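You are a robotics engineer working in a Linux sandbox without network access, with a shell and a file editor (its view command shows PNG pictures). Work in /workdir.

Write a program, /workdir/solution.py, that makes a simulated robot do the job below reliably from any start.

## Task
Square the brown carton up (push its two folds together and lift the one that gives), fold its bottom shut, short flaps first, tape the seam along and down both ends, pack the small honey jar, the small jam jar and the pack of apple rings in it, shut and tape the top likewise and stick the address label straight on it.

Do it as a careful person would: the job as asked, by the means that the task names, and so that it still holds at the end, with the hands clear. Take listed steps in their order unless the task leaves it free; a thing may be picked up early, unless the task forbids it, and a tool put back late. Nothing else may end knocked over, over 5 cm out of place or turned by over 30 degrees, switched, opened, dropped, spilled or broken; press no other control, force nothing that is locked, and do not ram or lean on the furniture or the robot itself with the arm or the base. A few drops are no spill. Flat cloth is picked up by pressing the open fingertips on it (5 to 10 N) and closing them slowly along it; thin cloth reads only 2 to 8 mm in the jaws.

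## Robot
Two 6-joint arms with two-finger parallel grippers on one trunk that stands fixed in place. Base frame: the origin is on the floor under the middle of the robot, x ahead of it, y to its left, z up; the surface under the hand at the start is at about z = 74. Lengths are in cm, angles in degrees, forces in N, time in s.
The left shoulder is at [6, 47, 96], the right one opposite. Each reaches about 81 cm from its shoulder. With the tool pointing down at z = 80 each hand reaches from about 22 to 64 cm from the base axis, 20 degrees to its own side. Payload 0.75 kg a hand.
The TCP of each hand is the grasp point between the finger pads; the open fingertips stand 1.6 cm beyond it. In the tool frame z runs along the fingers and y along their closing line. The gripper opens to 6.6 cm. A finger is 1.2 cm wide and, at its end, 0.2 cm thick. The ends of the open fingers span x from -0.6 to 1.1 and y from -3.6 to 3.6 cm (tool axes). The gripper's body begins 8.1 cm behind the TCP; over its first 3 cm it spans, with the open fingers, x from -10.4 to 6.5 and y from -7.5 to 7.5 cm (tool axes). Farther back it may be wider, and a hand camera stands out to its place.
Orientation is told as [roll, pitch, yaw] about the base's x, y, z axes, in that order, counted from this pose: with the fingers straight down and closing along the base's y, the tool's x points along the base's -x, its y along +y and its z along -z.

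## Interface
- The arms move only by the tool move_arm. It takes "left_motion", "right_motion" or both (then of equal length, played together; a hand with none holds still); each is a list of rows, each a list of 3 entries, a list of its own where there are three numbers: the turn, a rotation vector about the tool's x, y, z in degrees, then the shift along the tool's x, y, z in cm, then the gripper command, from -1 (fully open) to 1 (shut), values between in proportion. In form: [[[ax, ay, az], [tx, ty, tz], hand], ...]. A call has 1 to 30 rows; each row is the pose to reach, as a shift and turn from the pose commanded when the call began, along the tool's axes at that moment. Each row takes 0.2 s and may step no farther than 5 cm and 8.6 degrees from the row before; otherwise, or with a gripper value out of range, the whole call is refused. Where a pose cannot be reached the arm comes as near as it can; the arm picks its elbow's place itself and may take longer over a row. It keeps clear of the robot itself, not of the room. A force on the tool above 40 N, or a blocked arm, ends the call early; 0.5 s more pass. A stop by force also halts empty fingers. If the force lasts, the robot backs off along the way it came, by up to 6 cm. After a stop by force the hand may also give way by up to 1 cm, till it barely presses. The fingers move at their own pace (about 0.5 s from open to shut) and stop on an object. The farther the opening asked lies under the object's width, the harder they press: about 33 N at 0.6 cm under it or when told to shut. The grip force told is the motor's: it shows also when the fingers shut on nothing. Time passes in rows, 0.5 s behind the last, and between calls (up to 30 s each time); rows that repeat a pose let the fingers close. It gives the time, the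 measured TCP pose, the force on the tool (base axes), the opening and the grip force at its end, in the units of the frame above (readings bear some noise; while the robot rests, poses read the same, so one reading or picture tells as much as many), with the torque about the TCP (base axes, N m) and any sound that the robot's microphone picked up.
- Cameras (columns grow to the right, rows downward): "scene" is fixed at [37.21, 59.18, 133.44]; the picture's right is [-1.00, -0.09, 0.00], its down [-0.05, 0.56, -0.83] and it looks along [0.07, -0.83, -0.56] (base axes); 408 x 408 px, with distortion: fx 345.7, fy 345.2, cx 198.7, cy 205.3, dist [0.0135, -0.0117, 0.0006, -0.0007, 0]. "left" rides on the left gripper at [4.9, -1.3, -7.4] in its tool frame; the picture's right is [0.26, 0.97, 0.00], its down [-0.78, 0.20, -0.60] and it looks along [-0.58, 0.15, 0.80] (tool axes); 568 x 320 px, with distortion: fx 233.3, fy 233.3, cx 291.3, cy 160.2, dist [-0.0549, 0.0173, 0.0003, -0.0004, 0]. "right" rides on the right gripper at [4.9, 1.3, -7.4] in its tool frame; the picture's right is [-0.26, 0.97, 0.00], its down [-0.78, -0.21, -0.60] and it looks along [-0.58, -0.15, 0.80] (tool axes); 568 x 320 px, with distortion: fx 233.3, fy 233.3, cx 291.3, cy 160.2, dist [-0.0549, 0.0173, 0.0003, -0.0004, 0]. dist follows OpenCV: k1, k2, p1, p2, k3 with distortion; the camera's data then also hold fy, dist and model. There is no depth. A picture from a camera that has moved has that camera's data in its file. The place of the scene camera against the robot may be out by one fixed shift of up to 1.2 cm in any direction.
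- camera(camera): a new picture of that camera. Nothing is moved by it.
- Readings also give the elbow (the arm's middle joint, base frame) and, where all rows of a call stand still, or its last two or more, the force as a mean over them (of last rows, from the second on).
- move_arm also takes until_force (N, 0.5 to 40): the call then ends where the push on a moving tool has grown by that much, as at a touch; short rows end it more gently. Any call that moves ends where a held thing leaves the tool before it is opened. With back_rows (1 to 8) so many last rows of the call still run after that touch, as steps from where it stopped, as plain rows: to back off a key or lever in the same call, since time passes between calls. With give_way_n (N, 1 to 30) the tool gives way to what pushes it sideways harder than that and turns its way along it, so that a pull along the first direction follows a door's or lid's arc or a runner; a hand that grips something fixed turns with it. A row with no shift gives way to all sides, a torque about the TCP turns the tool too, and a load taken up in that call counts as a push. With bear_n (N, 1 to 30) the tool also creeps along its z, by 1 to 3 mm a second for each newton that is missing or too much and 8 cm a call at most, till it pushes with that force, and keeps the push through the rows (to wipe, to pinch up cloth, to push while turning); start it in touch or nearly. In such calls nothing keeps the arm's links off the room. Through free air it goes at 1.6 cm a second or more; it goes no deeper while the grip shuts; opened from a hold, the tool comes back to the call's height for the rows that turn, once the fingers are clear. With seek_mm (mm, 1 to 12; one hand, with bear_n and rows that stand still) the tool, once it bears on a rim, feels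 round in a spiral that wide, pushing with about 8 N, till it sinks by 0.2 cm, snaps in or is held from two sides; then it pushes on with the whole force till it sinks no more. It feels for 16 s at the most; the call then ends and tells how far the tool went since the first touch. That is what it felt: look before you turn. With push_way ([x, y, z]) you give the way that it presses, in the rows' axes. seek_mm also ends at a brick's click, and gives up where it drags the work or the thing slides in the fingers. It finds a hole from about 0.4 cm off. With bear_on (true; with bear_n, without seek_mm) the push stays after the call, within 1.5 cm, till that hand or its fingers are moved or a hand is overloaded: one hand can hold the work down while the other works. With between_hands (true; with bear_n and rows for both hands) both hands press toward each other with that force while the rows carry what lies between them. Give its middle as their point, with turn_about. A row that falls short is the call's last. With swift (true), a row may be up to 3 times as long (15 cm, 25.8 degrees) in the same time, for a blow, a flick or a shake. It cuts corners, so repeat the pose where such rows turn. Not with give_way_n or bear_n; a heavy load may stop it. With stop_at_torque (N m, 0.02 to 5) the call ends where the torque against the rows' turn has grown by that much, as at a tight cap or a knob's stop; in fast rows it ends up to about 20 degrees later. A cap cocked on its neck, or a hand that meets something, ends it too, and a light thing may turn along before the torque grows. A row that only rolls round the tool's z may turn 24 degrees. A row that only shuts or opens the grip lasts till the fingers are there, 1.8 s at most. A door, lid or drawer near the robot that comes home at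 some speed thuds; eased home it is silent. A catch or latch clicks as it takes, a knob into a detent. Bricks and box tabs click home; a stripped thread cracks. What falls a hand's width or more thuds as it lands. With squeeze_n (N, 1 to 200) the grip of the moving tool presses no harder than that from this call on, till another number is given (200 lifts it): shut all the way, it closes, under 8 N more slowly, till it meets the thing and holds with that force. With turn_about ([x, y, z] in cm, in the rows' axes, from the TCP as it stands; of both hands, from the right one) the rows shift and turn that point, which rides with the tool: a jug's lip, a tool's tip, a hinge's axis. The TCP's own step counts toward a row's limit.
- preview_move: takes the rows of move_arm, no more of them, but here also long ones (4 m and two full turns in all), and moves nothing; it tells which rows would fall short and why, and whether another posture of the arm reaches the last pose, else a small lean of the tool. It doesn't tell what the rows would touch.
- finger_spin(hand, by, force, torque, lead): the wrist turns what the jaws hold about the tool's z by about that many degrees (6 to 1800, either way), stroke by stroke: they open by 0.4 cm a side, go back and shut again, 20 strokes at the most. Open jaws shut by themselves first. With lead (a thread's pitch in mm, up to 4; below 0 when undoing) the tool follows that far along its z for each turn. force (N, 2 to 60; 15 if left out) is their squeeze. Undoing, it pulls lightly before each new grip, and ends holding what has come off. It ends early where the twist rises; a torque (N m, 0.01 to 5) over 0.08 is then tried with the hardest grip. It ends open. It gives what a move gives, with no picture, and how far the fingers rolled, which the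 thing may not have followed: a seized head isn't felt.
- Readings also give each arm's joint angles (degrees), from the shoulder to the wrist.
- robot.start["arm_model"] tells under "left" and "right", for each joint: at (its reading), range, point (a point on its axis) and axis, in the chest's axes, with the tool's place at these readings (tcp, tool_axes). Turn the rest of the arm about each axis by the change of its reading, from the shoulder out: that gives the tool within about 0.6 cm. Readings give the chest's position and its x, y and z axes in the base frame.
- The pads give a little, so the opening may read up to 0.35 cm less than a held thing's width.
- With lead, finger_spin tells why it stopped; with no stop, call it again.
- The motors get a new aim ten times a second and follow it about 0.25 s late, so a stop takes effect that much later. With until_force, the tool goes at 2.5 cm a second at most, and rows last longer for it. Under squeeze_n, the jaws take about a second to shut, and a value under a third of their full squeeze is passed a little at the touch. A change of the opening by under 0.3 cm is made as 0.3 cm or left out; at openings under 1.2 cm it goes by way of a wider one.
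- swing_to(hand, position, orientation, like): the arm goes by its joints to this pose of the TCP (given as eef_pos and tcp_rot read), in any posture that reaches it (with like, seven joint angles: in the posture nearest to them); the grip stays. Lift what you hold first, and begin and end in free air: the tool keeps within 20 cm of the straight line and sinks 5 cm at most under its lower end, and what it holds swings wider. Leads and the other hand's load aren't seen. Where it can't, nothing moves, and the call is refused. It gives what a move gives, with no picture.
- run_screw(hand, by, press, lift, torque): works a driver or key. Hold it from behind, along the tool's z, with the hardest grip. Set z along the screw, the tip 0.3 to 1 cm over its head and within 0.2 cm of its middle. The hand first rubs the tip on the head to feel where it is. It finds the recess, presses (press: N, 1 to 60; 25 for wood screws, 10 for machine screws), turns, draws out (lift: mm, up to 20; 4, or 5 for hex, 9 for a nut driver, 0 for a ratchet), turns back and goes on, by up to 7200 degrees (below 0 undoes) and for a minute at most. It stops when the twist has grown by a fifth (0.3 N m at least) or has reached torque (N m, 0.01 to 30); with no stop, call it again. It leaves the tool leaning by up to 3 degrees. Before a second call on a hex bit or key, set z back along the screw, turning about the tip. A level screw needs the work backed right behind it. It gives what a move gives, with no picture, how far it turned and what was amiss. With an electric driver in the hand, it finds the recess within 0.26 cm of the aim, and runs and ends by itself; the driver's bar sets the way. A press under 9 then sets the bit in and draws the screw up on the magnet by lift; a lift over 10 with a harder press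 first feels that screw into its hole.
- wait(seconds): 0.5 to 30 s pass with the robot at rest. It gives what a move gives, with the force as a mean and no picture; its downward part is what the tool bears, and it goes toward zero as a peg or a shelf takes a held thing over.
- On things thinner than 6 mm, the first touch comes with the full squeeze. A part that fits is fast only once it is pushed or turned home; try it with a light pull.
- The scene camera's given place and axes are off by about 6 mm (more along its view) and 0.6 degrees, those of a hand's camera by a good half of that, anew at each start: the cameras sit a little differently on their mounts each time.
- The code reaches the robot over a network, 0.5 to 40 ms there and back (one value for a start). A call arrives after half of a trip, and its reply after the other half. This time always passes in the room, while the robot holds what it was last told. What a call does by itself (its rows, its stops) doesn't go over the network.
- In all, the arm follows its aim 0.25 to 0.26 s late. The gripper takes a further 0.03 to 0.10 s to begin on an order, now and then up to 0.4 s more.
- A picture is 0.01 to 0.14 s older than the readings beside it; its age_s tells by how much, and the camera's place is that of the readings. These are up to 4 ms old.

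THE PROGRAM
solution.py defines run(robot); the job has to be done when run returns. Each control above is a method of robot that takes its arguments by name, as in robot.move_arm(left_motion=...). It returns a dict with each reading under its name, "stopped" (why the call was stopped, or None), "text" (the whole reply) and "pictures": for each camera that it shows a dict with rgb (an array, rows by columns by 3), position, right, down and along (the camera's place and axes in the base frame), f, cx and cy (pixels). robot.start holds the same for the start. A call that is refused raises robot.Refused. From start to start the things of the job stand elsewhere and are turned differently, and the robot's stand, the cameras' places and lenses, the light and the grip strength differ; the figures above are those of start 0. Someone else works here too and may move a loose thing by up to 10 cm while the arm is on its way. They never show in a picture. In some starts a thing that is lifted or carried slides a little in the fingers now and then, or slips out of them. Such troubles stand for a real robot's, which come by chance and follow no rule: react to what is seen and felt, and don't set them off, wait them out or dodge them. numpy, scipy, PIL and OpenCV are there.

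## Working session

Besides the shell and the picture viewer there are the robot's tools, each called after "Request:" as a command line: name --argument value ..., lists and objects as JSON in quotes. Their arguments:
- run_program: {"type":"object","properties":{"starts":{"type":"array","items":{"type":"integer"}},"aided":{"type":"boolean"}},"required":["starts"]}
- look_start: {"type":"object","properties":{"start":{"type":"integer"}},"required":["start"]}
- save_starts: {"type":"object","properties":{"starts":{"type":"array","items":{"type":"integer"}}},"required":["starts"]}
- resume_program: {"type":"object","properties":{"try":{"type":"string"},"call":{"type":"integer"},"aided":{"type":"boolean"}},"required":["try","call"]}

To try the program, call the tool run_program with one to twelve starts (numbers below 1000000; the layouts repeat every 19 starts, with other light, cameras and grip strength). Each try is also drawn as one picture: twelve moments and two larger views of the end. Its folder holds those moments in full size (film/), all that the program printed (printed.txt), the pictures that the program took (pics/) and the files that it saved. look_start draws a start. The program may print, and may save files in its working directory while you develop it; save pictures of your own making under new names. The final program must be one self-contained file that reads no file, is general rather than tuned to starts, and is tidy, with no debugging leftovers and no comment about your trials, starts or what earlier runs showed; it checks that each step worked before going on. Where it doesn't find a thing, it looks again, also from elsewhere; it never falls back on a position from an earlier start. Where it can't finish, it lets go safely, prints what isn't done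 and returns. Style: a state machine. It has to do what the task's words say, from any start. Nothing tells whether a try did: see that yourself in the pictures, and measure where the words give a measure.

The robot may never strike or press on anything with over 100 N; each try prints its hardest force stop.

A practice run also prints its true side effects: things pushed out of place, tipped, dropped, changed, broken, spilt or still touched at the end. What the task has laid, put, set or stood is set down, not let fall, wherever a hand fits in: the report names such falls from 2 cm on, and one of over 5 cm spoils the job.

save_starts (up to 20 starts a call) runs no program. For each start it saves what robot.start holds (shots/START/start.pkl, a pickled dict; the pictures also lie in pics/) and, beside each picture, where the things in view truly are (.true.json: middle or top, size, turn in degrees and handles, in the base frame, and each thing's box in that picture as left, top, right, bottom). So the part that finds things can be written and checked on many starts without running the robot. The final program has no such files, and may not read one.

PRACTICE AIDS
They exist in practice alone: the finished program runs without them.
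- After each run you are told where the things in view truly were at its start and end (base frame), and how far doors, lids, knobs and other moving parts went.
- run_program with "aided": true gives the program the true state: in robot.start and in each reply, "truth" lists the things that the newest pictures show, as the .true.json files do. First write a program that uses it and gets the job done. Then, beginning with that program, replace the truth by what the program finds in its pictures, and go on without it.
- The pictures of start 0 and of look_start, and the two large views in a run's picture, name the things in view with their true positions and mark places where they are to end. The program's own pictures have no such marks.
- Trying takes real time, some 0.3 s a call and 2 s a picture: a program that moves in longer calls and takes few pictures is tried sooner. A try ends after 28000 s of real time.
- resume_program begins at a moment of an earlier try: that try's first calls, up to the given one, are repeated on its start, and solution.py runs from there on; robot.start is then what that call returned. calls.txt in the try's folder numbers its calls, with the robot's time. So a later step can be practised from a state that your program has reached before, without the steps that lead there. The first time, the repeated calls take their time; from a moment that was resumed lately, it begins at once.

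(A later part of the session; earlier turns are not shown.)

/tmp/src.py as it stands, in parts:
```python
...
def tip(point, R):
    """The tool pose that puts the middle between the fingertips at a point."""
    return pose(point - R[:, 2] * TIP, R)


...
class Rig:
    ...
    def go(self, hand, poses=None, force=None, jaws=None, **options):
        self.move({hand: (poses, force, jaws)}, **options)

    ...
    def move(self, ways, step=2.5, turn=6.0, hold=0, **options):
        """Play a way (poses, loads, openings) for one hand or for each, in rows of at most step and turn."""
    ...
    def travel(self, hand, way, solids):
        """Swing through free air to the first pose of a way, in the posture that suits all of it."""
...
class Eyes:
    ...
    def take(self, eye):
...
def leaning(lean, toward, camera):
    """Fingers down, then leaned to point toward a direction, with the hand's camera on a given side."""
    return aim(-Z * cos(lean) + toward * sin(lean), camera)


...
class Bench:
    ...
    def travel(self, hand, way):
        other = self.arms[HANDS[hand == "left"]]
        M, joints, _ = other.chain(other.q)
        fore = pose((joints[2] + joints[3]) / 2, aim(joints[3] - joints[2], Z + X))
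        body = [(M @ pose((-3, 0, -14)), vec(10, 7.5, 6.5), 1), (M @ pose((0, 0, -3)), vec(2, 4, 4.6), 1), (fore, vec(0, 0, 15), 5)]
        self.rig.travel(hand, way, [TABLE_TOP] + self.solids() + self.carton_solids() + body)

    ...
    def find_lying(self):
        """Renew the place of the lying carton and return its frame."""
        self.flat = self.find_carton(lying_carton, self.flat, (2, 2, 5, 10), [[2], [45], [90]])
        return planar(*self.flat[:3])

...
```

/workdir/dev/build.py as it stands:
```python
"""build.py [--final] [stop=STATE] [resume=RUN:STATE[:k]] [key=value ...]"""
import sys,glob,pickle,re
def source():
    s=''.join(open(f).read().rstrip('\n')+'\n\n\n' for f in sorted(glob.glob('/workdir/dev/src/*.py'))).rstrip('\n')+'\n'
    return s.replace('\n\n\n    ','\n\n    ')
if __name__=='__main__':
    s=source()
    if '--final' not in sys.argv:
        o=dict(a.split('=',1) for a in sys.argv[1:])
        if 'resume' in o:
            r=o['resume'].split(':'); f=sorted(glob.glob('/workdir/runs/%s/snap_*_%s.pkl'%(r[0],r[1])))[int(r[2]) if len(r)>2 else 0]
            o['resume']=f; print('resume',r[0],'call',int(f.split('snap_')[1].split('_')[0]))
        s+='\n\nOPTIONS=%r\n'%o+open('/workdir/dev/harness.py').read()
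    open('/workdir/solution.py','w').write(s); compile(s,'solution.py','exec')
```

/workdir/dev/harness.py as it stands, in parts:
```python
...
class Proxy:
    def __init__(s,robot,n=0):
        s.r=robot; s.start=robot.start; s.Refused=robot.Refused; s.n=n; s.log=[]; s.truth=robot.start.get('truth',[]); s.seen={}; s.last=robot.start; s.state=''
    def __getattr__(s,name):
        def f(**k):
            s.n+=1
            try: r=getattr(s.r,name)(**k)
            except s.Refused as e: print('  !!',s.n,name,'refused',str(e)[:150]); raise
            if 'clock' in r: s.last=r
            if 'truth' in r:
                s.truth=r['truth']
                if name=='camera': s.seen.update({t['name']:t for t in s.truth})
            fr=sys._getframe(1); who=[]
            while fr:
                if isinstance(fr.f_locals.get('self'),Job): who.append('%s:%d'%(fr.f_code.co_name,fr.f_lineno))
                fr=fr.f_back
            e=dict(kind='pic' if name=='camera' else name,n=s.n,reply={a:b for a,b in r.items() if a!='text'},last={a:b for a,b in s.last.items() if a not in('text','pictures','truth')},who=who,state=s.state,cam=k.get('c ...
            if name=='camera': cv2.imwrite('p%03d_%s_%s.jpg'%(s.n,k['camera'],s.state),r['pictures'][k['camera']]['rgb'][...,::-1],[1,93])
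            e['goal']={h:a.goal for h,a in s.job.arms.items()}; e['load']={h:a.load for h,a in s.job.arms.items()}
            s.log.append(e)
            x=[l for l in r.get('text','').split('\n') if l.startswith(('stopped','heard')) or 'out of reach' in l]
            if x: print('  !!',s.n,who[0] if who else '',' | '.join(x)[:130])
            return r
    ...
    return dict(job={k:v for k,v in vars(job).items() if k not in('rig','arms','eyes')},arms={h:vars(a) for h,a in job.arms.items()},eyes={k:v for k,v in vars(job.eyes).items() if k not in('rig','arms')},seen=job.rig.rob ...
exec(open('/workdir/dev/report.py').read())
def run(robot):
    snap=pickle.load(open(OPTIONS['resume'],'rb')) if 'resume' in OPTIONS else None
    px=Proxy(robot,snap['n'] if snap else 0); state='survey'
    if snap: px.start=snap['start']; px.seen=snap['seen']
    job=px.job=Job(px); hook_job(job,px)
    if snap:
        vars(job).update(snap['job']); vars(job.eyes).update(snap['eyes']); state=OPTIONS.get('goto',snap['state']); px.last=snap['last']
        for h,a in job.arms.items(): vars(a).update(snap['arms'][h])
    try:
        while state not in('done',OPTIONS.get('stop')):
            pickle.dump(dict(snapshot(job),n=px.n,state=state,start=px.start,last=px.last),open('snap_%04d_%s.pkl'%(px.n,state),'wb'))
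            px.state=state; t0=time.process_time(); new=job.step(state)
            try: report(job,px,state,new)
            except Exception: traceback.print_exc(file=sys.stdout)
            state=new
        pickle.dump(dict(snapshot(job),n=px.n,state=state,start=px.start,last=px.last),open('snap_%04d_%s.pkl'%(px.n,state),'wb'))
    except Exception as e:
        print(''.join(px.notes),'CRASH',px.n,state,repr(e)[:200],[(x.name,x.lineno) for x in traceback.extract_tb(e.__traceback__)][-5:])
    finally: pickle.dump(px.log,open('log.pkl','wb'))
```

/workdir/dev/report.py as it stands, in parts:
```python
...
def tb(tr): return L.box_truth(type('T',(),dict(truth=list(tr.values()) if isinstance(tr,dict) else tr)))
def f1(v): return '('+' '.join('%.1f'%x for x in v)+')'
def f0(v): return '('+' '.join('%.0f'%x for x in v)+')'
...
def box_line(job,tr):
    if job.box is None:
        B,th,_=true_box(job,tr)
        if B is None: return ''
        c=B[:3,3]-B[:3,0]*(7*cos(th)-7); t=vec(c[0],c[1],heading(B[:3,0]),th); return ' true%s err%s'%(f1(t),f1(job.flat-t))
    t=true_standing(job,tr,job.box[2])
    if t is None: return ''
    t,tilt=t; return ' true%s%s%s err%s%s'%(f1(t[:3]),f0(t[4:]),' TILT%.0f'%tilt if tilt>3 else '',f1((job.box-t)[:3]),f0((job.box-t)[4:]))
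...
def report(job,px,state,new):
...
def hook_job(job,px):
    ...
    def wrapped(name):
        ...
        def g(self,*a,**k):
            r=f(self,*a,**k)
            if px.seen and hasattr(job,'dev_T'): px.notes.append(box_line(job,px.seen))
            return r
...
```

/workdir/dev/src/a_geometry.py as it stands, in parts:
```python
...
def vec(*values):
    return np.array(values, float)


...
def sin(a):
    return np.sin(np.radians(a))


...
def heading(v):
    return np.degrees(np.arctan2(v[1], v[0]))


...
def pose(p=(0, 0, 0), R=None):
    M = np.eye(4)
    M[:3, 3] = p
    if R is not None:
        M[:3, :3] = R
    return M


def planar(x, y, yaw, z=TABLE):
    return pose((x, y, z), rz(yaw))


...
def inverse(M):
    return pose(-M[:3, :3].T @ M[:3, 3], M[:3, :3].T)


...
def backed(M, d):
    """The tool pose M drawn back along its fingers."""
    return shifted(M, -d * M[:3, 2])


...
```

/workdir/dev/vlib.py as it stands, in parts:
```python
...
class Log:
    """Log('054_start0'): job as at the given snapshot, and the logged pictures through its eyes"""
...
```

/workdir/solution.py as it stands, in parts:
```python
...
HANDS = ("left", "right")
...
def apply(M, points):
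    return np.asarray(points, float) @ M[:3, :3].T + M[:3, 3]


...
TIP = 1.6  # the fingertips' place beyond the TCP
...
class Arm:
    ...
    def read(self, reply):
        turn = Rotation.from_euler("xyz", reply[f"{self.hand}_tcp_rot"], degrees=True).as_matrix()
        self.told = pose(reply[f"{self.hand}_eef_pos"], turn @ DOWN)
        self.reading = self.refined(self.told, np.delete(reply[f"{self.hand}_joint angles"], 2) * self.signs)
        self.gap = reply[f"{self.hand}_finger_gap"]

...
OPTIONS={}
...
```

Request:
run_program --starts '[0,2,8]' --aided true

```text
start 0: the program ran to its end; ended at 183 s after 143 calls; force stops 1, the hardest at 40 N; side effects: parcel is still touched; parcel right is still touched; parcel left is still touched; picture: runs/055_start0/film.png
truly, at the start (base frame, cm): brown carton middle [49.7, -12.4, 74.2], turned -120.0 degrees; small honey jar middle [46.4, 12.6, 78.2], turned -84.0 degrees; brown carton inside top [46.1, -10.3, 81.3], turned -120.0 degrees; small jam jar middle [39.1, 11.8, 78.2], turned -84.0 degrees; pack of apple rings middle [31.8, 11.1, 78.3], turned -84.0 degrees; address label middle [58.0, 11.1, 81.5], turned -87.0 degrees; brown carton back bottom flap middle [35.5, -20.3, 75.1], turned to 0.0 degrees (shut 90.0, open 0.0); brown carton front bottom flap middle [42.5, -8.2, 74.2], turned to 0.0 degrees (shut 90.0, open 0.0); brown carton back wall middle [42.8, -24.5, 75.1], turned to 178.0 degrees (shut 90.0, open 0.0); brown carton left bottom flap middle [44.3, -5.8, 74.8], turned to 0.0 degrees (shut 90.0, open 0.0); farm goods board middle [39.1, 11.8, 74.4], turned -84.0 degrees; brown carton left wall middle [51.2, -9.8, 74.8], turned to 2.0 degrees (shut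 90.0, open 0.0); brown carton back top flap middle [50.0, -28.7, 75.1], turned to 0.0 degrees (shut 90.0, open 0.0); brown carton front top flap middle [57.0, -16.6, 74.2], turned to 0.0 degrees (shut 90.0, open 0.0); brown carton left top flap middle [58.2, -13.8, 74.8], turned to 0.0 degrees (shut 90.0, open 0.0)
truly, at the end (base frame, cm): brown carton middle [47.0, -10.4, 74.2], turned -73.0 degrees; small honey jar middle [46.4, 12.6, 78.2], turned -84.0 degrees; brown carton inside top [42.9, -11.6, 81.4], turned -73.0 degrees; small jam jar middle [39.1, 11.8, 78.2], turned -84.0 degrees; pack of apple rings middle [31.8, 11.1, 78.3], turned -84.0 degrees; address label middle [58.0, 11.1, 81.5], turned -87.0 degrees; brown carton left wall middle [46.1, -7.5, 74.9], turned to 2.0 degrees (shut 90.0, open 0.0); brown carton right wall middle [52.0, -26.7, 74.6], turned to 2.0 degrees (shut 90.0, open 0.0); brown carton back wall middle [51.1, -23.8, 75.2], turned to 177.9 degrees (shut 90.0, open 0.0); brown carton left bottom flap middle [38.5, -9.9, 74.9], turned to 0.0 degrees (shut 90.0, open 0.0); brown carton right top flap middle [59.6, -24.4, 74.6], turned to -0.0 degrees (shut 90.0, open 0.0); brown carton left top flap middle [53.8, -5.2, 74.9], turned to -0.1 degrees (shut 90.0, open 0.0); brown carton right bottom flap middle [44.3, -29.0, 74.6], turned to -0.0 degrees (shut 90.0, open 0.0); farm goods board middle [39.1, 11.8, 74.4], turned -84.0 degrees; brown carton back top flap middle [59.1, -21.4, 75.2], turned to 0.0 degrees (shut 90.0, open 0.0); brown carton front bottom flap middle [39.0, -12.9, 74.3], turned to 0.2 degrees (shut 90.0, open 0.0)
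truly, parts that move: brown carton back bottom flap turns from 90 (shut) to 0 (open) degrees: 0 at the start, 0 to 0 on the way, 0 at the end; brown carton front bottom flap turns from 90 (shut) to 0 (open) degrees: 0 at the start, 0 to 0.2 on the way, 0.2 at the end; brown carton back wall turns from 90 (shut) to 0 (open) degrees: 178 at the start, 177.9 to 178 on the way, 177.9 at the end; brown carton left bottom flap turns from 90 (shut) to 0 (open) degrees: 0 at the start, 0 to 0 on the way, 0 at the end; brown carton left wall turns from 90 (shut) to 0 (open) degrees: 2 at the start, 2 to 2 on the way, 2 at the end; brown carton back top flap turns from 90 (shut) to 0 (open) degrees: 0 at the start, 0 to 0 on the way, 0 at the end; brown carton front top flap turns from 90 (shut) to 0 (open) degrees: 0 at the start, 0 to 0.5 on the way, 0.5 at the end; brown carton left top flap turns from 90 (shut) to 0 (open) degrees: 0 at the start, -0.1 to 0 on the way, -0.1 at the end
68 survey>take_stock off(0.5 0.5 0.6)
103 take_stock>align
114 align>align true(46.7 -17.9 -119.4 2.0) err(0.0 0.0 0.1 -0.1)
125 align>align true(50.2 -17.6 -84.2 2.0) err(-0.3 0.6 3.2 -0.4)
130 align>square true(50.3 -17.6 -77.4 2.0) err(-0.6 0.8 5.3 -0.6)
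  !! 143 square:1270 stopped in row 4 (left hand): the force on the tool passed its limit at 40 N (the readings are from after the stop); the commanded
 true(50.3 -17.6 -77.4 2.0) err(-0.6 0.8 5.3 -0.5) CRASH 143 square Stopped('stopped in row 4 (left hand): the force on the tool passed its limit at 40 N (the readings are from after the stop); the commanded pose is now the measured one') [('run', 1330), ('step', 1171), ('square', 1270), ('move', 397), ('play', 430)]

start 2: the program ran to its end; ended at 199 s after 149 calls; force stops 1, the hardest at 40 N; side effects: parcel left is still touched; picture: runs/055_start2/film.png
truly, at the start (base frame, cm): small honey jar middle [46.8, 2.5, 78.2], turned -99.0 degrees; brown carton inside top [46.1, -19.0, 81.3], turned -117.0 degrees; small jam jar middle [39.6, 3.7, 78.2], turned -99.0 degrees; pack of apple rings middle [32.3, 4.8, 78.3], turned -99.0 degrees; address label middle [56.6, -0.7, 81.5], turned -88.0 degrees; brown carton back bottom flap middle [35.9, -29.5, 75.1], turned to 0.0 degrees (shut 90.0, open 0.0); brown carton right bottom flap middle [34.9, -32.4, 74.4], turned to -0.0 degrees (shut 90.0, open 0.0); brown carton back wall middle [43.4, -33.4, 75.1], turned to 178.0 degrees (shut 90.0, open 0.0); brown carton front bottom flap middle [42.4, -17.1, 74.2], turned to 0.0 degrees (shut 90.0, open 0.0); farm goods board middle [39.6, 3.7, 74.4], turned -99.0 degrees; brown carton left bottom flap middle [44.1, -14.6, 74.8], turned to 0.0 degrees (shut 90.0, open 0.0); brown carton right wall middle [42.0, -36.1, 74.4], turned to 2.0 degrees (shut 90.0, open 0.0); brown carton left wall middle [51.2, -18.3, 74.8], turned to 2.0 degrees (shut 90.0, open 0.0); brown carton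 back top flap middle [50.8, -37.2, 75.1], turned to 0.0 degrees (shut 90.0, open 0.0); brown carton right top flap middle [49.1, -39.7, 74.4], turned to -0.0 degrees (shut 90.0, open 0.0); brown carton front top flap middle [57.2, -24.8, 74.2], turned to 0.0 degrees (shut 90.0, open 0.0)
truly, at the end (base frame, cm): brown carton middle [37.6, -19.4, 74.2], turned -49.0 degrees; small honey jar middle [46.8, 2.5, 78.2], turned -99.0 degrees; brown carton inside top [34.5, -22.2, 81.3], turned -49.0 degrees; small jam jar middle [39.6, 3.7, 78.2], turned -99.0 degrees; pack of apple rings middle [32.3, 4.8, 78.3], turned -99.0 degrees; address label middle [56.6, -0.7, 81.5], turned -88.0 degrees; brown carton left wall middle [35.6, -17.2, 74.8], turned to 2.0 degrees (shut 90.0, open 0.0); brown carton right wall middle [48.9, -32.2, 74.4], turned to 2.0 degrees (shut 90.0, open 0.0); brown carton left top flap middle [41.6, -11.9, 74.8], turned to 0.0 degrees (shut 90.0, open 0.0); brown carton back wall middle [46.9, -30.0, 75.1], turned to 178.0 degrees (shut 90.0, open 0.0); brown carton right top flap middle [54.9, -26.9, 74.4], turned to -0.0 degrees (shut 90.0, open 0.0); brown carton right bottom flap middle [42.8, -37.5, 74.4], turned to -0.0 degrees (shut 90.0, open 0.0); brown carton left bottom flap middle [29.6, -22.5, 74.8], turned to 0.0 degrees (shut 90.0, open 0.0); brown carton front top flap middle [43.9, -13.9, 74.2], turned to 0.1 degrees (shut 90.0, open 0.0); brown carton back top flap middle [53.2, -24.4, 75.1], turned to 0.0 degrees (shut 90.0, open 0.0); brown carton back bottom flap middle [40.6, -35.5, 75.1], turned to 0.0 degrees (shut 90.0, open 0.0)
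truly, parts that move: brown carton back bottom flap turns from 90 (shut) to 0 (open) degrees: 0 at the start, 0 to 0 on the way, 0 at the end; brown carton right bottom flap turns from 90 (shut) to 0 (open) degrees: -0 at the start, -0 to -0 on the way, -0 at the end; brown carton back wall turns from 90 (shut) to 0 (open) degrees: 178 at the start, 178 to 178 on the way, 178 at the end; brown carton front bottom flap turns from 90 (shut) to 0 (open) degrees: 0 at the start, 0 to 0.1 on the way, 0.1 at the end; brown carton left bottom flap turns from 90 (shut) to 0 (open) degrees: 0 at the start, 0 to 0 on the way, 0 at the end; brown carton right wall turns from 90 (shut) to 0 (open) degrees: 2 at the start, 2 to 2 on the way, 2 at the end; brown carton left wall turns from 90 (shut) to 0 (open) degrees: 2 at the start, 2 to 2 on the way, 2 at the end; brown carton back top flap turns from 90 (shut) to 0 (open) degrees: 0 at the start, 0 to 0 on the way, 0 at the end
69 survey>take_stock off(-0.1 0.2 0.3)
107 take_stock>align label(-2.8 -0.4 0.7)
118 align>align true(46.4 -27.0 -117.1 2.0) err(0.0 0.1 -0.0 -0.4)
129 align>align true(44.2 -25.5 -87.7 2.0) err(-1.4 1.1 22.5 -1.0)
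134 align>square true(43.8 -25.5 -78.6 2.0) err(-1.6 1.1 29.5 -0.5)
  !! 149 square:1270 stopped in row 16 (right hand): the force on the tool passed its limit at 40 N (the readings are from after the stop); the command
 true(43.8 -25.5 -78.6 2.0) err(-1.6 1.1 29.5 -0.5) CRASH 149 square Stopped('stopped in row 16 (right hand): the force on the tool passed its limit at 40 N (the readings are from after the stop); the commanded pose is now the measured one') [('run', 1330), ('step', 1171), ('square', 1270), ('move', 397), ('play', 430)]

start 8: the program ran to its end; ended at 180 s after 148 calls; force stops 1, the hardest at 44 N; side effects: none; picture: runs/055_start8/film.png
truly, at the start (base frame, cm): brown carton middle [49.6, -10.2, 74.2], turned -86.0 degrees; small honey jar middle [50.3, 12.1, 78.2], turned -80.0 degrees; brown carton inside top [45.4, -10.5, 81.3], turned -86.0 degrees; small jam jar middle [43.1, 10.9, 78.2], turned -80.0 degrees; pack of apple rings middle [35.8, 9.6, 78.3], turned -80.0 degrees; address label middle [62.7, 11.4, 81.5], turned -83.0 degrees; brown carton left bottom flap middle [41.4, -7.7, 74.8], turned to 0.0 degrees (shut 90.0, open 0.0); brown carton front bottom flap middle [41.2, -10.8, 74.2], turned to 0.0 degrees (shut 90.0, open 0.0); brown carton back bottom flap middle [42.2, -24.7, 75.1], turned to 0.0 degrees (shut 90.0, open 0.0); brown carton left wall middle [49.4, -7.2, 74.8], turned to 2.0 degrees (shut 90.0, open 0.0); brown carton back wall middle [50.5, -24.2, 75.1], turned to 178.0 degrees (shut 90.0, open 0.0); brown carton left top flap middle [57.4, -6.7, 74.8], turned to 0.0 degrees (shut 90.0, open 0.0); brown carton front top flap middle [58.0, -9.7, 74.2], turned to 0.0 degrees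 (shut 90.0, open 0.0); brown carton back top flap middle [58.9, -23.6, 75.1], turned to 0.0 degrees (shut 90.0, open 0.0); farm goods board middle [43.1, 10.9, 74.4], turned -80.0 degrees; red tape gun middle [51.8, -45.4, 76.9], turned 0.0 degrees
truly, at the end (base frame, cm): brown carton middle [44.3, -13.2, 74.2], turned -90.0 degrees; small honey jar middle [50.3, 12.1, 78.2], turned -80.0 degrees; brown carton inside top [40.1, -13.2, 81.3], turned -90.0 degrees; small jam jar middle [43.1, 10.9, 78.2], turned -80.0 degrees; pack of apple rings middle [35.8, 9.6, 78.3], turned -80.0 degrees; address label middle [62.7, 11.4, 81.5], turned -83.0 degrees; brown carton left wall middle [44.3, -10.2, 74.8], turned to 2.0 degrees (shut 90.0, open 0.0); brown carton right wall middle [44.3, -30.2, 74.4], turned to 2.0 degrees (shut 90.0, open 0.0); red tape gun middle [51.8, -45.4, 76.9], turned 0.0 degrees; brown carton left top flap middle [52.3, -10.2, 74.8], turned to 0.0 degrees (shut 90.0, open 0.0); brown carton left bottom flap middle [36.3, -10.2, 74.8], turned to 0.0 degrees (shut 90.0, open 0.0); farm goods board middle [43.1, 10.9, 74.4], turned -80.0 degrees; brown carton right bottom flap middle [36.3, -30.2, 74.4], turned to -0.0 degrees (shut 90.0, open 0.0); brown carton back wall middle [44.3, -27.2, 75.1], turned to 178.0 degrees (shut 90.0, open 0.0); brown carton front top flap middle [52.7, -13.2, 74.2], turned to 0.0 degrees (shut 90.0, open 0.0); brown carton front bottom flap middle [35.9, -13.2, 74.2], turned to 0.0 degrees (shut 90.0, open 0.0)
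truly, parts that move: brown carton left bottom flap turns from 90 (shut) to 0 (open) degrees: 0 at the start, 0 to 0 on the way, 0 at the end; brown carton front bottom flap turns from 90 (shut) to 0 (open) degrees: 0 at the start, 0 to 0 on the way, 0 at the end; brown carton back bottom flap turns from 90 (shut) to 0 (open) degrees: 0 at the start, 0 to 0 on the way, 0 at the end; brown carton left wall turns from 90 (shut) to 0 (open) degrees: 2 at the start, 2 to 2 on the way, 2 at the end; brown carton back wall turns from 90 (shut) to 0 (open) degrees: 178 at the start, 178 to 178 on the way, 178 at the end; brown carton left top flap turns from 90 (shut) to 0 (open) degrees: 0 at the start, 0 to 0 on the way, 0 at the end; brown carton front top flap turns from 90 (shut) to 0 (open) degrees: 0 at the start, 0 to 0 on the way, 0 at the end; brown carton back top flap turns from 90 (shut) to 0 (open) degrees: 0 at the start, 0 to 0 on the way, 0 at the end
70 survey>take_stock off(0.6 0.2 0.2)
122 take_stock>align
133 align>align true(50.7 -17.0 -86.0 2.0) err(0.1 -0.0 0.0 -0.3)
138 align>square true(45.5 -19.7 -91.2 2.0) err(-0.5 -0.4 1.3 0.0)
  !! 148 square:1267 stopped in row 3 (right hand): the force on the tool passed its limit at 44 N (the readings are from after the stop); the commande
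 true(45.5 -19.7 -91.2 2.0) err(-0.5 -0.4 1.3 -0.0) CRASH 148 square Stopped('stopped in row 3 (right hand): the force on the tool passed its limit at 44 N (the readings are from after the stop); the commanded pose is now the measured one') [('run', 1330), ('step', 1171), ('square', 1267), ('move', 397), ('play', 430)]
```

```bash
cd /workdir; python3 - <<'E'
p='/workdir/dev/harness.py'; s=open(p).read()
s=s.replace("                if name=='camera': s.seen.update({t['name']:t for t in s.truth})\n","                if name=='camera': s.seen.update({t['name']:t for t in s.truth}); s.fresh.update({t['name']:t for t in s.truth})\n            if name in('move_arm','swing_to'): s.fresh={}\n")
s=s.replace("s.seen={}; s.last","s.seen={}; s.fresh={}; s.last")
s=s.replace("' | '.join(x)[:130]","re.sub(r' \\(the readings.*|the force on the tool passed its limit|stopped in ','',' | '.join(x))[:110]")
s=s.replace("repr(e)[:200]","repr(e)[:90]")
s=s.replace("e['load']={h:a.load for h,a in s.job.arms.items()}","e['load']={h:a.load for h,a in s.job.arms.items()}\n            if len(s.log): s.log[-1].update(goal=e['goal'],load=e['load'],tool={h:a.tool for h,a in s.job.arms.items()})")
open(p,'w').write(s)
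p='/workdir/dev/report.py'; s=open(p).read()
s=s.replace("px.notes.append(box_line(job,px.seen))","px.notes.append(box_line(job,px.fresh))")
open(p,'w').write(s)
E
cat > dev/calls.py <<'E'
"""calls.py RUN_startS a b [hands]: per call: goal tip, miss, force, load"""
exec(open('/workdir/dev/vlib.py').read()); exec(open('/workdir/dev/report.py').read())
lg=Log(sys.argv[1]); job=lg.job; a,b=int(sys.argv[2]),int(sys.argv[3]); hands=[h for h in HANDS if h[0] in (sys.argv[4] if len(sys.argv)>4 else 'lr')]
for i,e in enumerate(lg.log):
    if a<=e['n']<=b and e['kind']!='pic':
        s='%d %s %s'%(e['n'],e['kind'][:4],e['who'][0] if e['who'] else '')
        nx=e if 'tool' in e else lg.log[min(i+1,len(lg.log)-1)]
        for h in hands:
            job.arms[h].read(e['last']); M=job.arms[h].tool; G=nx['goal'][h]; t=apply(M,(0,0,TIP))
            s+=' | %s %s miss%s F%s ff%s g%.1f'%(h[0],f1(t),f1(t-apply(G,(0,0,TIP))),f0(e['last'][h+'_force']),f0(nx['load'][h][:3]),e['last'][h+'_finger_gap'])
        print(s)
E
python3 dev/calls.py 055_start0 136 143; python3 dev/calls.py 055_start2 142 149;  python3 dev/calls.py 055_start8 142 149; sed -n 1265,1272p solution.py | cut -c1-150
```

```text
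136 swin travel:1016 | l (53.0 6.7 118.3) miss(0.1 0.1 -1.0) F(-3 6 0) ff(0 0 0) g6.6 | r (41.4 -38.2 102.3) miss(0.1 -0.1 -1.3) F(7 0 -1) ff(0 0 0) g6.6
137 swin travel:1016 | l (42.9 4.3 84.9) miss(-0.1 0.5 -0.9) F(-8 9 -1) ff(0 0 0) g6.6 | r (41.3 -38.2 102.3) miss(0.1 -0.1 -1.3) F(6 -2 -2) ff(0 0 0) g6.6
138 swin travel:1016 | l (42.9 4.3 84.9) miss(-0.1 0.4 -0.9) F(-7 8 0) ff(0 0 0) g6.6 | r (56.1 -38.7 84.2) miss(-0.5 -0.1 -0.5) F(-12 1 1) ff(0 0 0) g6.6
139 move square:1261 | l (43.8 1.2 75.4) miss(-0.1 0.1 -0.3) F(-7 9 2) ff(0 0 0) g4.0 | r (55.6 -35.2 74.6) miss(0.0 -0.1 -0.2) F(2 0 3) ff(0 0 0) g4.0
140 move square:1262 | l (44.0 1.0 74.0) miss(-0.0 0.3 -0.3) F(-10 12 8) ff(0 0 -2) g4.0 | r (55.7 -35.2 74.4) miss(0.3 -0.5 1.0) F(-7 -6 25) ff(0 0 -2) g4.1
141 move square:1267 | l (44.3 -0.1 74.0) miss(0.0 0.0 -0.3) F(-9 12 3) ff(1 -3 -1) g4.0 | r (55.4 -33.0 74.4) miss(0.4 0.5 1.0) F(8 -2 10) ff(-1 3 -1) g4.0
142 move square:1270 | l (44.2 -0.4 74.1) miss(-0.1 -0.4 -0.2) F(4 6 3) ff(6 -18 -4) g4.0 | r (55.4 -33.0 74.5) miss(0.4 0.5 1.1) F(7 -26 16) ff(-10 31 0) g4.0
143 move square:1270 | l (44.2 -0.3 74.0) miss(-0.0 -0.2 -0.2) F(1 -1 1) ff(6 -18 -4) g4.0 | r (54.9 -32.9 74.5) miss(-0.1 0.6 1.1) F(-0 0 -0) ff(-10 31 0) g4.0
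142 swin travel:1016 | l (50.1 4.3 98.6) miss(0.0 0.4 -0.8) F(-4 8 2) ff(0 0 0) g6.6 | r (48.0 -40.5 117.1) miss(0.7 -0.2 -1.6) F(3 -0 -1) ff(0 0 0) g6.6
143 swin travel:1016 | l (26.7 -6.0 84.3) miss(0.0 0.6 -0.8) F(-1 9 2) ff(0 0 0) g6.6 | r (48.0 -40.5 117.2) miss(0.7 -0.2 -1.6) F(2 -0 -0) ff(0 0 0) g6.6
144 swin travel:1016 | l (26.7 -6.1 84.3) miss(-0.0 0.5 -0.8) F(-1 4 2) ff(0 0 0) g6.6 | r (55.2 -41.6 100.9) miss(-0.1 -0.1 -0.4) F(-7 1 1) ff(0 0 0) g6.6
145 swin travel:1016 | l (26.7 -6.1 84.3) miss(-0.0 0.5 -0.8) F(-1 4 3) ff(0 0 0) g6.6 | r (57.5 -42.5 83.6) miss(-0.3 -0.2 -0.6) F(-18 1 -0) ff(0 0 0) g6.6
146 move square:1261 | l (29.6 -9.9 75.4) miss(-0.1 0.2 -0.3) F(-2 10 3) ff(0 0 0) g4.0 | r (54.7 -39.0 74.6) miss(-0.2 0.1 -0.1) F(2 0 2) ff(0 0 0) g4.0
147 move square:1262 | l (30.0 -10.6 74.3) miss(-0.2 0.0 -0.0) F(-6 14 8) ff(0 0 -2) g4.0 | r (54.7 -39.0 74.4) miss(0.3 -0.4 1.1) F(7 -6 22) ff(0 0 -2) g4.1
148 move square:1267 | l (30.6 -11.2 74.3) miss(-0.1 -0.0 -0.0) F(-6 13 6) ff(2 -2 -1) g4.0 | r (54.5 -38.7 74.5) miss(0.8 -1.0 1.1) F(16 -9 10) ff(-2 2 -1) g4.0
149 move square:1270 | l (31.6 -11.6 74.7) miss(0.9 -0.4 0.3) F(-1 2 4) ff(2 -2 -1) g3.9 | r (53.8 -37.4 74.5) miss(0.1 0.2 1.1) F(-6 -1 1) ff(-2 2 -1) g4.0
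142 wait look:1053 | l (48.7 29.1 111.9) miss(0.1 0.0 -0.7) F(-2 0 0) ff(0 0 0) g6.6 | r (41.4 -38.1 102.3) miss(0.2 -0.1 -1.3) F(7 -1 -1) ff(0 0 0) g6.6
144 swin travel:1016 | l (44.6 2.9 84.7) miss(-0.3 0.5 -0.9) F(-9 8 -1) ff(0 0 0) g6.6 | r (41.4 -38.1 102.3) miss(0.2 -0.1 -1.3) F(6 -2 -1) ff(0 0 0) g6.6
145 swin travel:1016 | l (44.6 2.9 84.7) miss(-0.3 0.4 -0.8) F(-7 6 1) ff(0 0 0) g6.6 | r (45.0 -43.0 84.7) miss(0.0 -0.1 0.0) F(1 -0 3) ff(0 0 0) g6.6
146 move square:1261 | l (44.8 -1.2 75.3) miss(-0.1 -0.0 -0.4) F(-10 10 2) ff(0 0 0) g4.0 | r (45.0 -39.4 74.9) miss(-0.0 -0.1 0.1) F(3 -0 3) ff(0 0 0) g4.0
147 move square:1262 | l (45.1 -1.5 74.2) miss(0.2 0.2 -0.1) F(-10 12 10) ff(0 0 -2) g3.9 | r (45.1 -39.3 74.3) miss(0.2 -0.4 0.9) F(-18 -10 29) ff(0 0 -2) g4.2
148 move square:1267 | l (45.1 -1.8 74.2) miss(0.2 -0.1 -0.1) F(6 -6 2) ff(0 0 -2) g4.0 | r (45.1 -39.2 74.4) miss(0.1 -0.4 1.0) F(-3 -1 7) ff(0 0 -2) g4.1
        ways = {"left": ([stop(corner) for corner in corners], [u * min(push, 19) - 4 * Z for push in pushes]),
                "right": ([lift(corner) for corner in corners], [-u * push - Z * np.interp(corner, [30, 85], [0, 5]) for corner, push in zip(corners, 
        self.rig.move({hand: (poses[0], 3 * unit(loads[0] * (1, 1, 0)) - Z, None) for hand, (poses, loads) in ways.items()}, step=0.5)
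        for part in (slice(0, 1), slice(1, 2), slice(2, 4), slice(4, None)):
            if corners[part]:
                self.rig.move({hand: (poses[part], loads[part], None) for hand, (poses, loads) in ways.items()}, step=0.5, hold=1)
        self.rig.go("right", lift(95), -3 * u - 8 * Z, step=0.5)
        self.rig.go("left", [backed(stop(85), 3), shifted(backed(stop(85), 4), 12 * Z), shifted(backed(stop(85), 8), 22 * Z)], 0)
```

```bash
cd /workdir
python3 - <<'E'
p='/workdir/dev/harness.py'; s=open(p).read()
s=s.replace("    try:\n        while state","    try:\n        if 'exp' in OPTIONS:\n            exec(open('/workdir/'+OPTIONS['exp']).read(),globals()); px.state='exp'; state=experiment(job,px) or 'done'\n        while state")
open(p,'w').write(s)
E
cat > dev/x1.py <<'E'
def experiment(job,px):
    rig=job.rig; C=job.find_lying(); u=C[:3,0]
    job.eyes.take('scene')
    def th(): return tb(px.truth)[1]
    def corner(x,z,lean,sg):  # inner corner of the tip at (x,z); sg=1 left
        R=leaning(lean,X*sg,-X*sg); return C@pose(vec(x,0,z)-R@vec(-.6,0,TIP),R)
    def at(h): return apply(inverse(C)@job.arms[h].tool,(-.6,0,TIP))
    job.travel('left',[backed(corner(-18,.4,20,1),10)]); job.travel('right',[backed(corner(18,.4,20,-1),10)])
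    for L_,R_,h,lift in ((20,25,.85,.5),(20,25,.55,.5),(20,25,1.05,.5),(20,8,.4,.5),(32,25,.85,.5),(26,25,.85,.5),(14,25,.85,.5),(20,25,.85,2)):
        zl=1.2*sin(L_)
        try:
            rig.move({'left':(corner(-18,1.6,L_,1),0,4),'right':(corner(18,2,R_,-1),0,4)})
            rig.move({'left':(corner(-17.8,zl,L_,1),-2*Z,4),'right':(corner(18,1.2*sin(R_),R_,-1),-2*Z,4)},step=.5,hold=1)
            z0=at('right')[2]-1.2*sin(R_); 
            rig.move({'left':(corner(-17,zl,L_,1),-2*Z,4),'right':(corner(17.3,h+z0,R_,-1),0,4)},step=.4,hold=1)
            rig.go('right',corner(17,h+z0,R_,-1),-6*u,hold=1); out='L%d R%d h%.2f/%.2f z0%.2f zl%.2f:'%(L_,R_,h,at('right')[2]-z0,z0,at('left')[2]-zl)
            for F in (10,15,20,25,29,33):
                rig.move({'left':(None,u*F/2-2*Z,None),'right':(corner(17,h+z0+lift,R_,-1),-F*u,None)},hold=2)
                out+=' %.0f/%.1f/%.1f'%(np.dot(px.last['right_force'],u),at('right')[2]-z0,th())
                if th()>3: break
        except Trouble as e: out+=' stop'
        rig.move({'left':(corner(-18,zl+.3,L_,1),0,4),'right':(corner(18.5,1,R_,-1),0,4)},step=.5); out+=' rest%.1f'%th()
        if th()>2.05:
            P=C@tip(vec(2,0,.7),leaning(0,X,X)); rig.go('right',[corner(18.5,4,R_,-1),backed(P,3)]); rig.go('right',P,-10*Z,step=.6,hold=8); rig.go('right',[backed(P,3),corner(18.5,4,R_,-1)],0); out+='>%.1f'%th()
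        print(out)
E
python3 dev/build.py resume=055_start8:square exp=dev/x1.py
```

```text
resume 055_start8 call 138
```

Request:
resume_program --try "055_start8" --call 138 --aided true

```text
start 8: the program ran to its end; ended at 315 s after 95 calls; force stops 0; side effects: parcel back is still touched; picture: runs/056_start8/film.png
truly, at the start (base frame, cm): brown carton middle [49.6, -10.2, 74.2], turned -86.0 degrees; small honey jar middle [50.3, 12.1, 78.2], turned -80.0 degrees; brown carton inside top [45.4, -10.5, 81.3], turned -86.0 degrees; small jam jar middle [43.1, 10.9, 78.2], turned -80.0 degrees; pack of apple rings middle [35.8, 9.6, 78.3], turned -80.0 degrees; address label middle [62.7, 11.4, 81.5], turned -83.0 degrees; brown carton left bottom flap middle [41.4, -7.7, 74.8], turned to 0.0 degrees (shut 90.0, open 0.0); brown carton front bottom flap middle [41.2, -10.8, 74.2], turned to 0.0 degrees (shut 90.0, open 0.0); brown carton back bottom flap middle [42.2, -24.7, 75.1], turned to 0.0 degrees (shut 90.0, open 0.0); brown carton left wall middle [49.4, -7.2, 74.8], turned to 2.0 degrees (shut 90.0, open 0.0); brown carton back wall middle [50.5, -24.2, 75.1], turned to 178.0 degrees (shut 90.0, open 0.0); brown carton left top flap middle [57.4, -6.7, 74.8], turned to 0.0 degrees (shut 90.0, open 0.0); brown carton front top flap middle [58.0, -9.7, 74.2], turned to 0.0 degrees (shut 90.0, open 0.0); brown carton back top flap middle [58.9, -23.6, 75.1], turned to 0.0 degrees (shut 90.0, open 0.0); farm goods board middle [43.1, 10.9, 74.4], turned -80.0 degrees; red tape gun middle [51.8, -45.4, 76.9], turned 0.0 degrees
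truly, at the end (base frame, cm): brown carton middle [37.9, -19.4, 74.5], turned -73.0 degrees; small honey jar middle [50.3, 12.1, 78.2], turned -80.0 degrees; brown carton inside top [34.0, -20.9, 81.7], turned -73.0 degrees; small jam jar middle [43.2, 11.2, 78.2], turned -80.0 degrees; pack of apple rings middle [35.8, 9.7, 78.3], turned -80.0 degrees; address label middle [62.7, 11.4, 81.5], turned -83.0 degrees; brown carton right wall middle [43.0, -35.6, 74.2], turned to 2.0 degrees (shut 90.0, open 0.0); brown carton back wall middle [42.1, -32.8, 74.9], turned to 178.0 degrees (shut 90.0, open 0.0); brown carton right top flap middle [50.6, -33.2, 74.2], turned to 0.0 degrees (shut 90.0, open 0.0); brown carton back top flap middle [50.1, -30.3, 74.9], turned to -0.0 degrees (shut 90.0, open 0.0); brown carton back bottom flap middle [34.1, -35.2, 74.9], turned to 0.0 degrees (shut 90.0, open 0.0); red tape gun middle [51.9, -45.6, 76.9], turned -1.0 degrees; farm goods board middle [43.1, 10.9, 74.4], turned -80.0 degrees; brown carton left top flap middle [44.7, -14.2, 75.3], turned to 0.0 degrees (shut 90.0, open 0.0); brown carton front top flap middle [46.0, -16.9, 74.5], turned to 0.1 degrees (shut 90.0, open 0.0); brown carton left wall middle [37.1, -16.5, 75.3], turned to 2.0 degrees (shut 90.0, open 0.0)
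truly, parts that move: brown carton left bottom flap turns from 90 (shut) to 0 (open) degrees: 0 at the start, 0 to 0 on the way, 0 at the end; brown carton front bottom flap turns from 90 (shut) to 0 (open) degrees: 0 at the start, 0 to 0 on the way, 0 at the end; brown carton back bottom flap turns from 90 (shut) to 0 (open) degrees: 0 at the start, 0 to 0 on the way, 0 at the end; brown carton left wall turns from 90 (shut) to 0 (open) degrees: 2 at the start, 2 to 3.1 on the way, 2 at the end; brown carton back wall turns from 90 (shut) to 0 (open) degrees: 178 at the start, 177 to 178 on the way, 178 at the end; brown carton left top flap turns from 90 (shut) to 0 (open) degrees: 0 at the start, 0 to 0 on the way, 0 at the end; brown carton front top flap turns from 90 (shut) to 0 (open) degrees: 0 at the start, 0 to 0.1 on the way, 0.1 at the end; brown carton back top flap turns from 90 (shut) to 0 (open) degrees: 0 at the start, 0 to 0 on the way, -0 at the end
L20 R25 h0.85/0.98 z00.18 zl0.02: 2/1.2/2.0 4/1.5/2.0 10/1.5/2.0 12/1.5/2.0 16/1.5/2.0 17/1.6/2.0 rest2.0
L20 R25 h0.55/0.65 z00.16 zl-0.00: 2/1.0/2.0 7/0.9/2.0 11/1.0/2.5 16/1.1/2.8 20/1.1/3.1 rest2.0
L20 R25 h1.05/1.13 z00.16 zl0.00: -1/1.5/2.0 0/1.6/2.0 0/1.8/2.0 -0/1.8/2.0 -1/1.9/2.0 1/1.9/2.0 rest2.0
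L20 R8 h0.40/0.55 z00.83 zl-0.01: -2/0.9/2.0 -0/1.0/2.0 -0/1.0/2.0 -1/1.0/2.0 -0/1.1/2.0 0/1.2/2.0 rest2.0
L32 R25 h0.85/0.93 z00.93 zl0.08: 0/1.3/2.0 0/1.4/2.0 0/1.7/2.0 -0/1.6/2.0 1/1.7/2.0 -0/1.8/2.0 rest2.0
L26 R25 h0.85/0.75 z00.95 zl0.04: 1/1.3/2.0 -0/1.5/2.0 -0/1.5/2.0 1/1.7/2.0 0/1.7/2.0 0/1.7/2.0 rest2.0
L14 R25 h0.85/0.85 z00.97 zl-0.05: -0/1.2/2.0 1/1.4/2.0 2/1.5/2.0 -0/1.5/2.0 1/1.6/2.0 1/1.7/2.0 rest2.0
L20 R25 h0.85/0.85 z01.01 zl-0.01: 1/2.9/2.0 -0/2.9/2.0 0/3.0/2.0 1/3.2/2.0 1/3.3/2.0 0/3.2/2.0 rest2.0
```

```bash
cd /workdir; cat > dev/x1.py <<'E'
def experiment(job,px):
    rig=job.rig; C=job.find_lying(); u=C[:3,0]
    job.eyes.take('scene')
    def th(): return tb(px.truth)[1]
    def tilt(): return np.degrees(np.arcsin(tb(px.truth)[0][2,0]))
    def corner(x,z,lean,sg):  # inner corner of the tip at (x,z); sg=1 left
        R=leaning(lean,X*sg,-X*sg); return C@pose(vec(x,0,z+1.2*sin(lean))-R@vec(-.6,0,TIP),R)
    def at(h): return apply(inverse(C)@job.arms[h].tool,(-.6,0,TIP))
    job.travel('left',[backed(corner(-18,.4,20,1),10)]); job.travel('right',[backed(corner(18,.4,20,-1),10)])
    for L_,R_,F in ((20,25,12),(20,25,20),(20,20,12),(20,20,20),(20,32,12),(32,25,12),(32,25,20),(32,32,20),(26,25,20),(14,25,12),(14,25,20),(26,20,20)):
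        out='L%d R%d F%d:'%(L_,R_,F)
        try:
            rig.move({'left':(corner(-18,1.2,L_,1),0,4),'right':(corner(18.2,1.2,R_,-1),0,4)})
            rig.move({'left':(corner(-17.8,0,L_,1),-2*Z,4),'right':(corner(18,0,R_,-1),-2*Z,4)},step=.5,hold=1)
            z0=at('right')[2]-1.2*sin(R_); 
            rig.move({'left':(corner(-17,0,L_,1),-2*Z,4),'right':(corner(17,z0,R_,-1),-5*u,4)},step=.4,hold=1)
            x=at('right')[0]; rig.go('right',corner(x,z0,R_,-1),-F*u,hold=1); x=at('right')[0]; rig.go('right',corner(x,z0,R_,-1),-F*u,hold=1)
            out+=' z0 %.2f x %.2f %.2f'%(z0,at('left')[0],at('right')[0])
            for lift in (.6,1.2):
                rig.go('right',corner(x,z0+lift,R_,-1),-F*u,hold=2,step=.3)
                out+=' |F%.0f z%.1f th%.1f t%.1f'%(np.dot(px.last['right_force'],u),at('right')[2]-z0-1.2*sin(R_),th(),tilt())
            rig.go('right',corner(x,z0,R_,-1),-5*u,step=.3)
        except Trouble as e: out+=' stop'
        rig.move({'left':(corner(-18,.3,L_,1),0,4),'right':(corner(18.5,.5,R_,-1),0,4)},step=.5); out+=' rest%.1f'%th()
        if th()>2.05:
            P=C@tip(vec(2,0,.7),leaning(0,X,X)); rig.go('right',[corner(18.5,4,R_,-1),backed(P,3)]); rig.go('right',P,-10*Z,step=.6,hold=8); rig.go('right',[backed(P,3),corner(18.5,4,R_,-1)],0); out+='>%.1f'%th()
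        B=job.dev_T@tb(px.truth)[0]; C=planar(B[0,3],B[1,3],heading(B[:3,0])); u=C[:3,0]
        print(out)
E
python3 dev/build.py resume=055_start8:square exp=dev/x1.py
```

```text
resume 055_start8 call 138
```

Request:
resume_program --try "055_start8" --call 138 --aided true

```text
start 8: the program ran to its end; ended at 327 s after 116 calls; force stops 0; side effects: parcel board is still touched; picture: runs/057_start8/film.png
truly, at the start (base frame, cm): brown carton middle [49.6, -10.2, 74.2], turned -86.0 degrees; small honey jar middle [50.3, 12.1, 78.2], turned -80.0 degrees; brown carton inside top [45.4, -10.5, 81.3], turned -86.0 degrees; small jam jar middle [43.1, 10.9, 78.2], turned -80.0 degrees; pack of apple rings middle [35.8, 9.6, 78.3], turned -80.0 degrees; address label middle [62.7, 11.4, 81.5], turned -83.0 degrees; brown carton left bottom flap middle [41.4, -7.7, 74.8], turned to 0.0 degrees (shut 90.0, open 0.0); brown carton front bottom flap middle [41.2, -10.8, 74.2], turned to 0.0 degrees (shut 90.0, open 0.0); brown carton back bottom flap middle [42.2, -24.7, 75.1], turned to 0.0 degrees (shut 90.0, open 0.0); brown carton left wall middle [49.4, -7.2, 74.8], turned to 2.0 degrees (shut 90.0, open 0.0); brown carton back wall middle [50.5, -24.2, 75.1], turned to 178.0 degrees (shut 90.0, open 0.0); brown carton left top flap middle [57.4, -6.7, 74.8], turned to 0.0 degrees (shut 90.0, open 0.0); brown carton front top flap middle [58.0, -9.7, 74.2], turned to 0.0 degrees (shut 90.0, open 0.0); brown carton back top flap middle [58.9, -23.6, 75.1], turned to 0.0 degrees (shut 90.0, open 0.0); farm goods board middle [43.1, 10.9, 74.4], turned -80.0 degrees; red tape gun middle [51.8, -45.4, 76.9], turned 0.0 degrees
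truly, at the end (base frame, cm): brown carton middle [44.0, -1.6, 74.2], turned -85.0 degrees; small honey jar middle [50.5, 14.1, 78.2], turned -86.0 degrees; brown carton inside top [39.8, -2.0, 81.3], turned -85.0 degrees; small jam jar middle [42.1, 22.0, 76.4], turned -180.0 degrees; pack of apple rings middle [35.5, 15.0, 78.3], turned -89.0 degrees; address label middle [62.7, 11.4, 81.5], turned -83.0 degrees; farm goods board middle [43.2, 13.6, 74.4], turned -86.0 degrees; brown carton left wall middle [43.7, 1.4, 74.8], turned to 2.0 degrees (shut 90.0, open 0.0); brown carton right wall middle [45.4, -18.6, 74.4], turned to 2.0 degrees (shut 90.0, open 0.0); brown carton left top flap middle [51.7, 2.0, 74.8], turned to 0.0 degrees (shut 90.0, open 0.0); brown carton left bottom flap middle [35.7, 0.7, 74.8], turned to -0.0 degrees (shut 90.0, open 0.0); brown carton right bottom flap middle [37.5, -19.3, 74.4], turned to -0.0 degrees (shut 90.0, open 0.0); brown carton back wall middle [45.2, -15.6, 75.1], turned to 178.0 degrees (shut 90.0, open 0.0); brown carton front top flap middle [52.3, -0.9, 74.2], turned to 0.1 degrees (shut 90.0, open 0.0); brown carton front bottom flap middle [35.6, -2.4, 74.2], turned to 0.0 degrees (shut 90.0, open 0.0); brown carton back bottom flap middle [36.8, -16.3, 75.1], turned to 0.0 degrees (shut 90.0, open 0.0)
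truly, parts that move: brown carton left bottom flap turns from 90 (shut) to 0 (open) degrees: 0 at the start, 0 to 0 on the way, -0 at the end; brown carton front bottom flap turns from 90 (shut) to 0 (open) degrees: 0 at the start, 0 to 0 on the way, 0 at the end; brown carton back bottom flap turns from 90 (shut) to 0 (open) degrees: 0 at the start, 0 to 0 on the way, 0 at the end; brown carton left wall turns from 90 (shut) to 0 (open) degrees: 2 at the start, 2 to 5.3 on the way, 2 at the end; brown carton back wall turns from 90 (shut) to 0 (open) degrees: 178 at the start, 174.7 to 178 on the way, 178 at the end; brown carton left top flap turns from 90 (shut) to 0 (open) degrees: 0 at the start, 0 to 0 on the way, 0 at the end; brown carton front top flap turns from 90 (shut) to 0 (open) degrees: 0 at the start, 0 to 0.1 on the way, 0.1 at the end; brown carton back top flap turns from 90 (shut) to 0 (open) degrees: 0 at the start, 0 to 0 on the way, 0 at the end
L20 R25 F12: z0 0.17 x -17.64 15.83 |F9 z0.3 th2.0 t-0.0 |F11 z1.0 th4.4 t-0.1 rest2.0
L20 R25 F20: z0 0.19 x -17.69 15.75 |F18 z0.4 th2.5 t-0.0 |F16 z1.1 th5.3 t-0.0 rest2.0
L20 R20 F12: z0 0.14 x -17.66 15.82 |F3 z0.5 th2.0 t1.2 |F4 z1.1 th2.0 t2.0 rest2.0
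L20 R20 F20: z0 0.17 x -17.69 15.68 |F17 z0.3 th2.0 t0.5 |F16 z0.9 th2.0 t1.7 rest2.0
L20 R32 F12: z0 0.24 x -17.54 15.94 |F8 z0.5 th2.0 t0.2 |F9 z1.0 th3.2 t0.8 rest2.0
L32 R25 F12: z0 0.18 x -17.11 15.73 |F9 z0.4 th2.0 t0.2 |F9 z1.0 th2.0 t1.0 rest2.0
L32 R25 F20: z0 0.21 x -17.25 15.60 |F16 z0.4 th2.0 t0.2 |F15 z1.1 th2.0 t1.3 rest2.0
L32 R32 F20: z0 0.21 x -17.18 15.67 |F17 z0.4 th2.0 t0.5 |F15 z1.1 th2.0 t1.3 rest2.0
L26 R25 F20: z0 0.22 x -17.88 15.57 |F15 z0.3 th2.4 t-0.5 |F15 z1.0 th5.1 t-0.4 rest2.0
L14 R25 F12: z0 0.19 x -17.13 15.56 |F6 z0.3 th2.0 t0.0 |F6 z0.9 th2.0 t1.0 rest2.0
L14 R25 F20: z0 0.18 x -17.16 15.99 |F12 z0.4 th2.1 t-0.0 |F11 z1.0 th4.6 t-0.1 rest2.0
L26 R20 F20: z0 0.17 x -17.02 16.75 |F13 z0.2 th2.0 t0.3 |F11 z0.9 th2.0 t1.5 rest2.0
```

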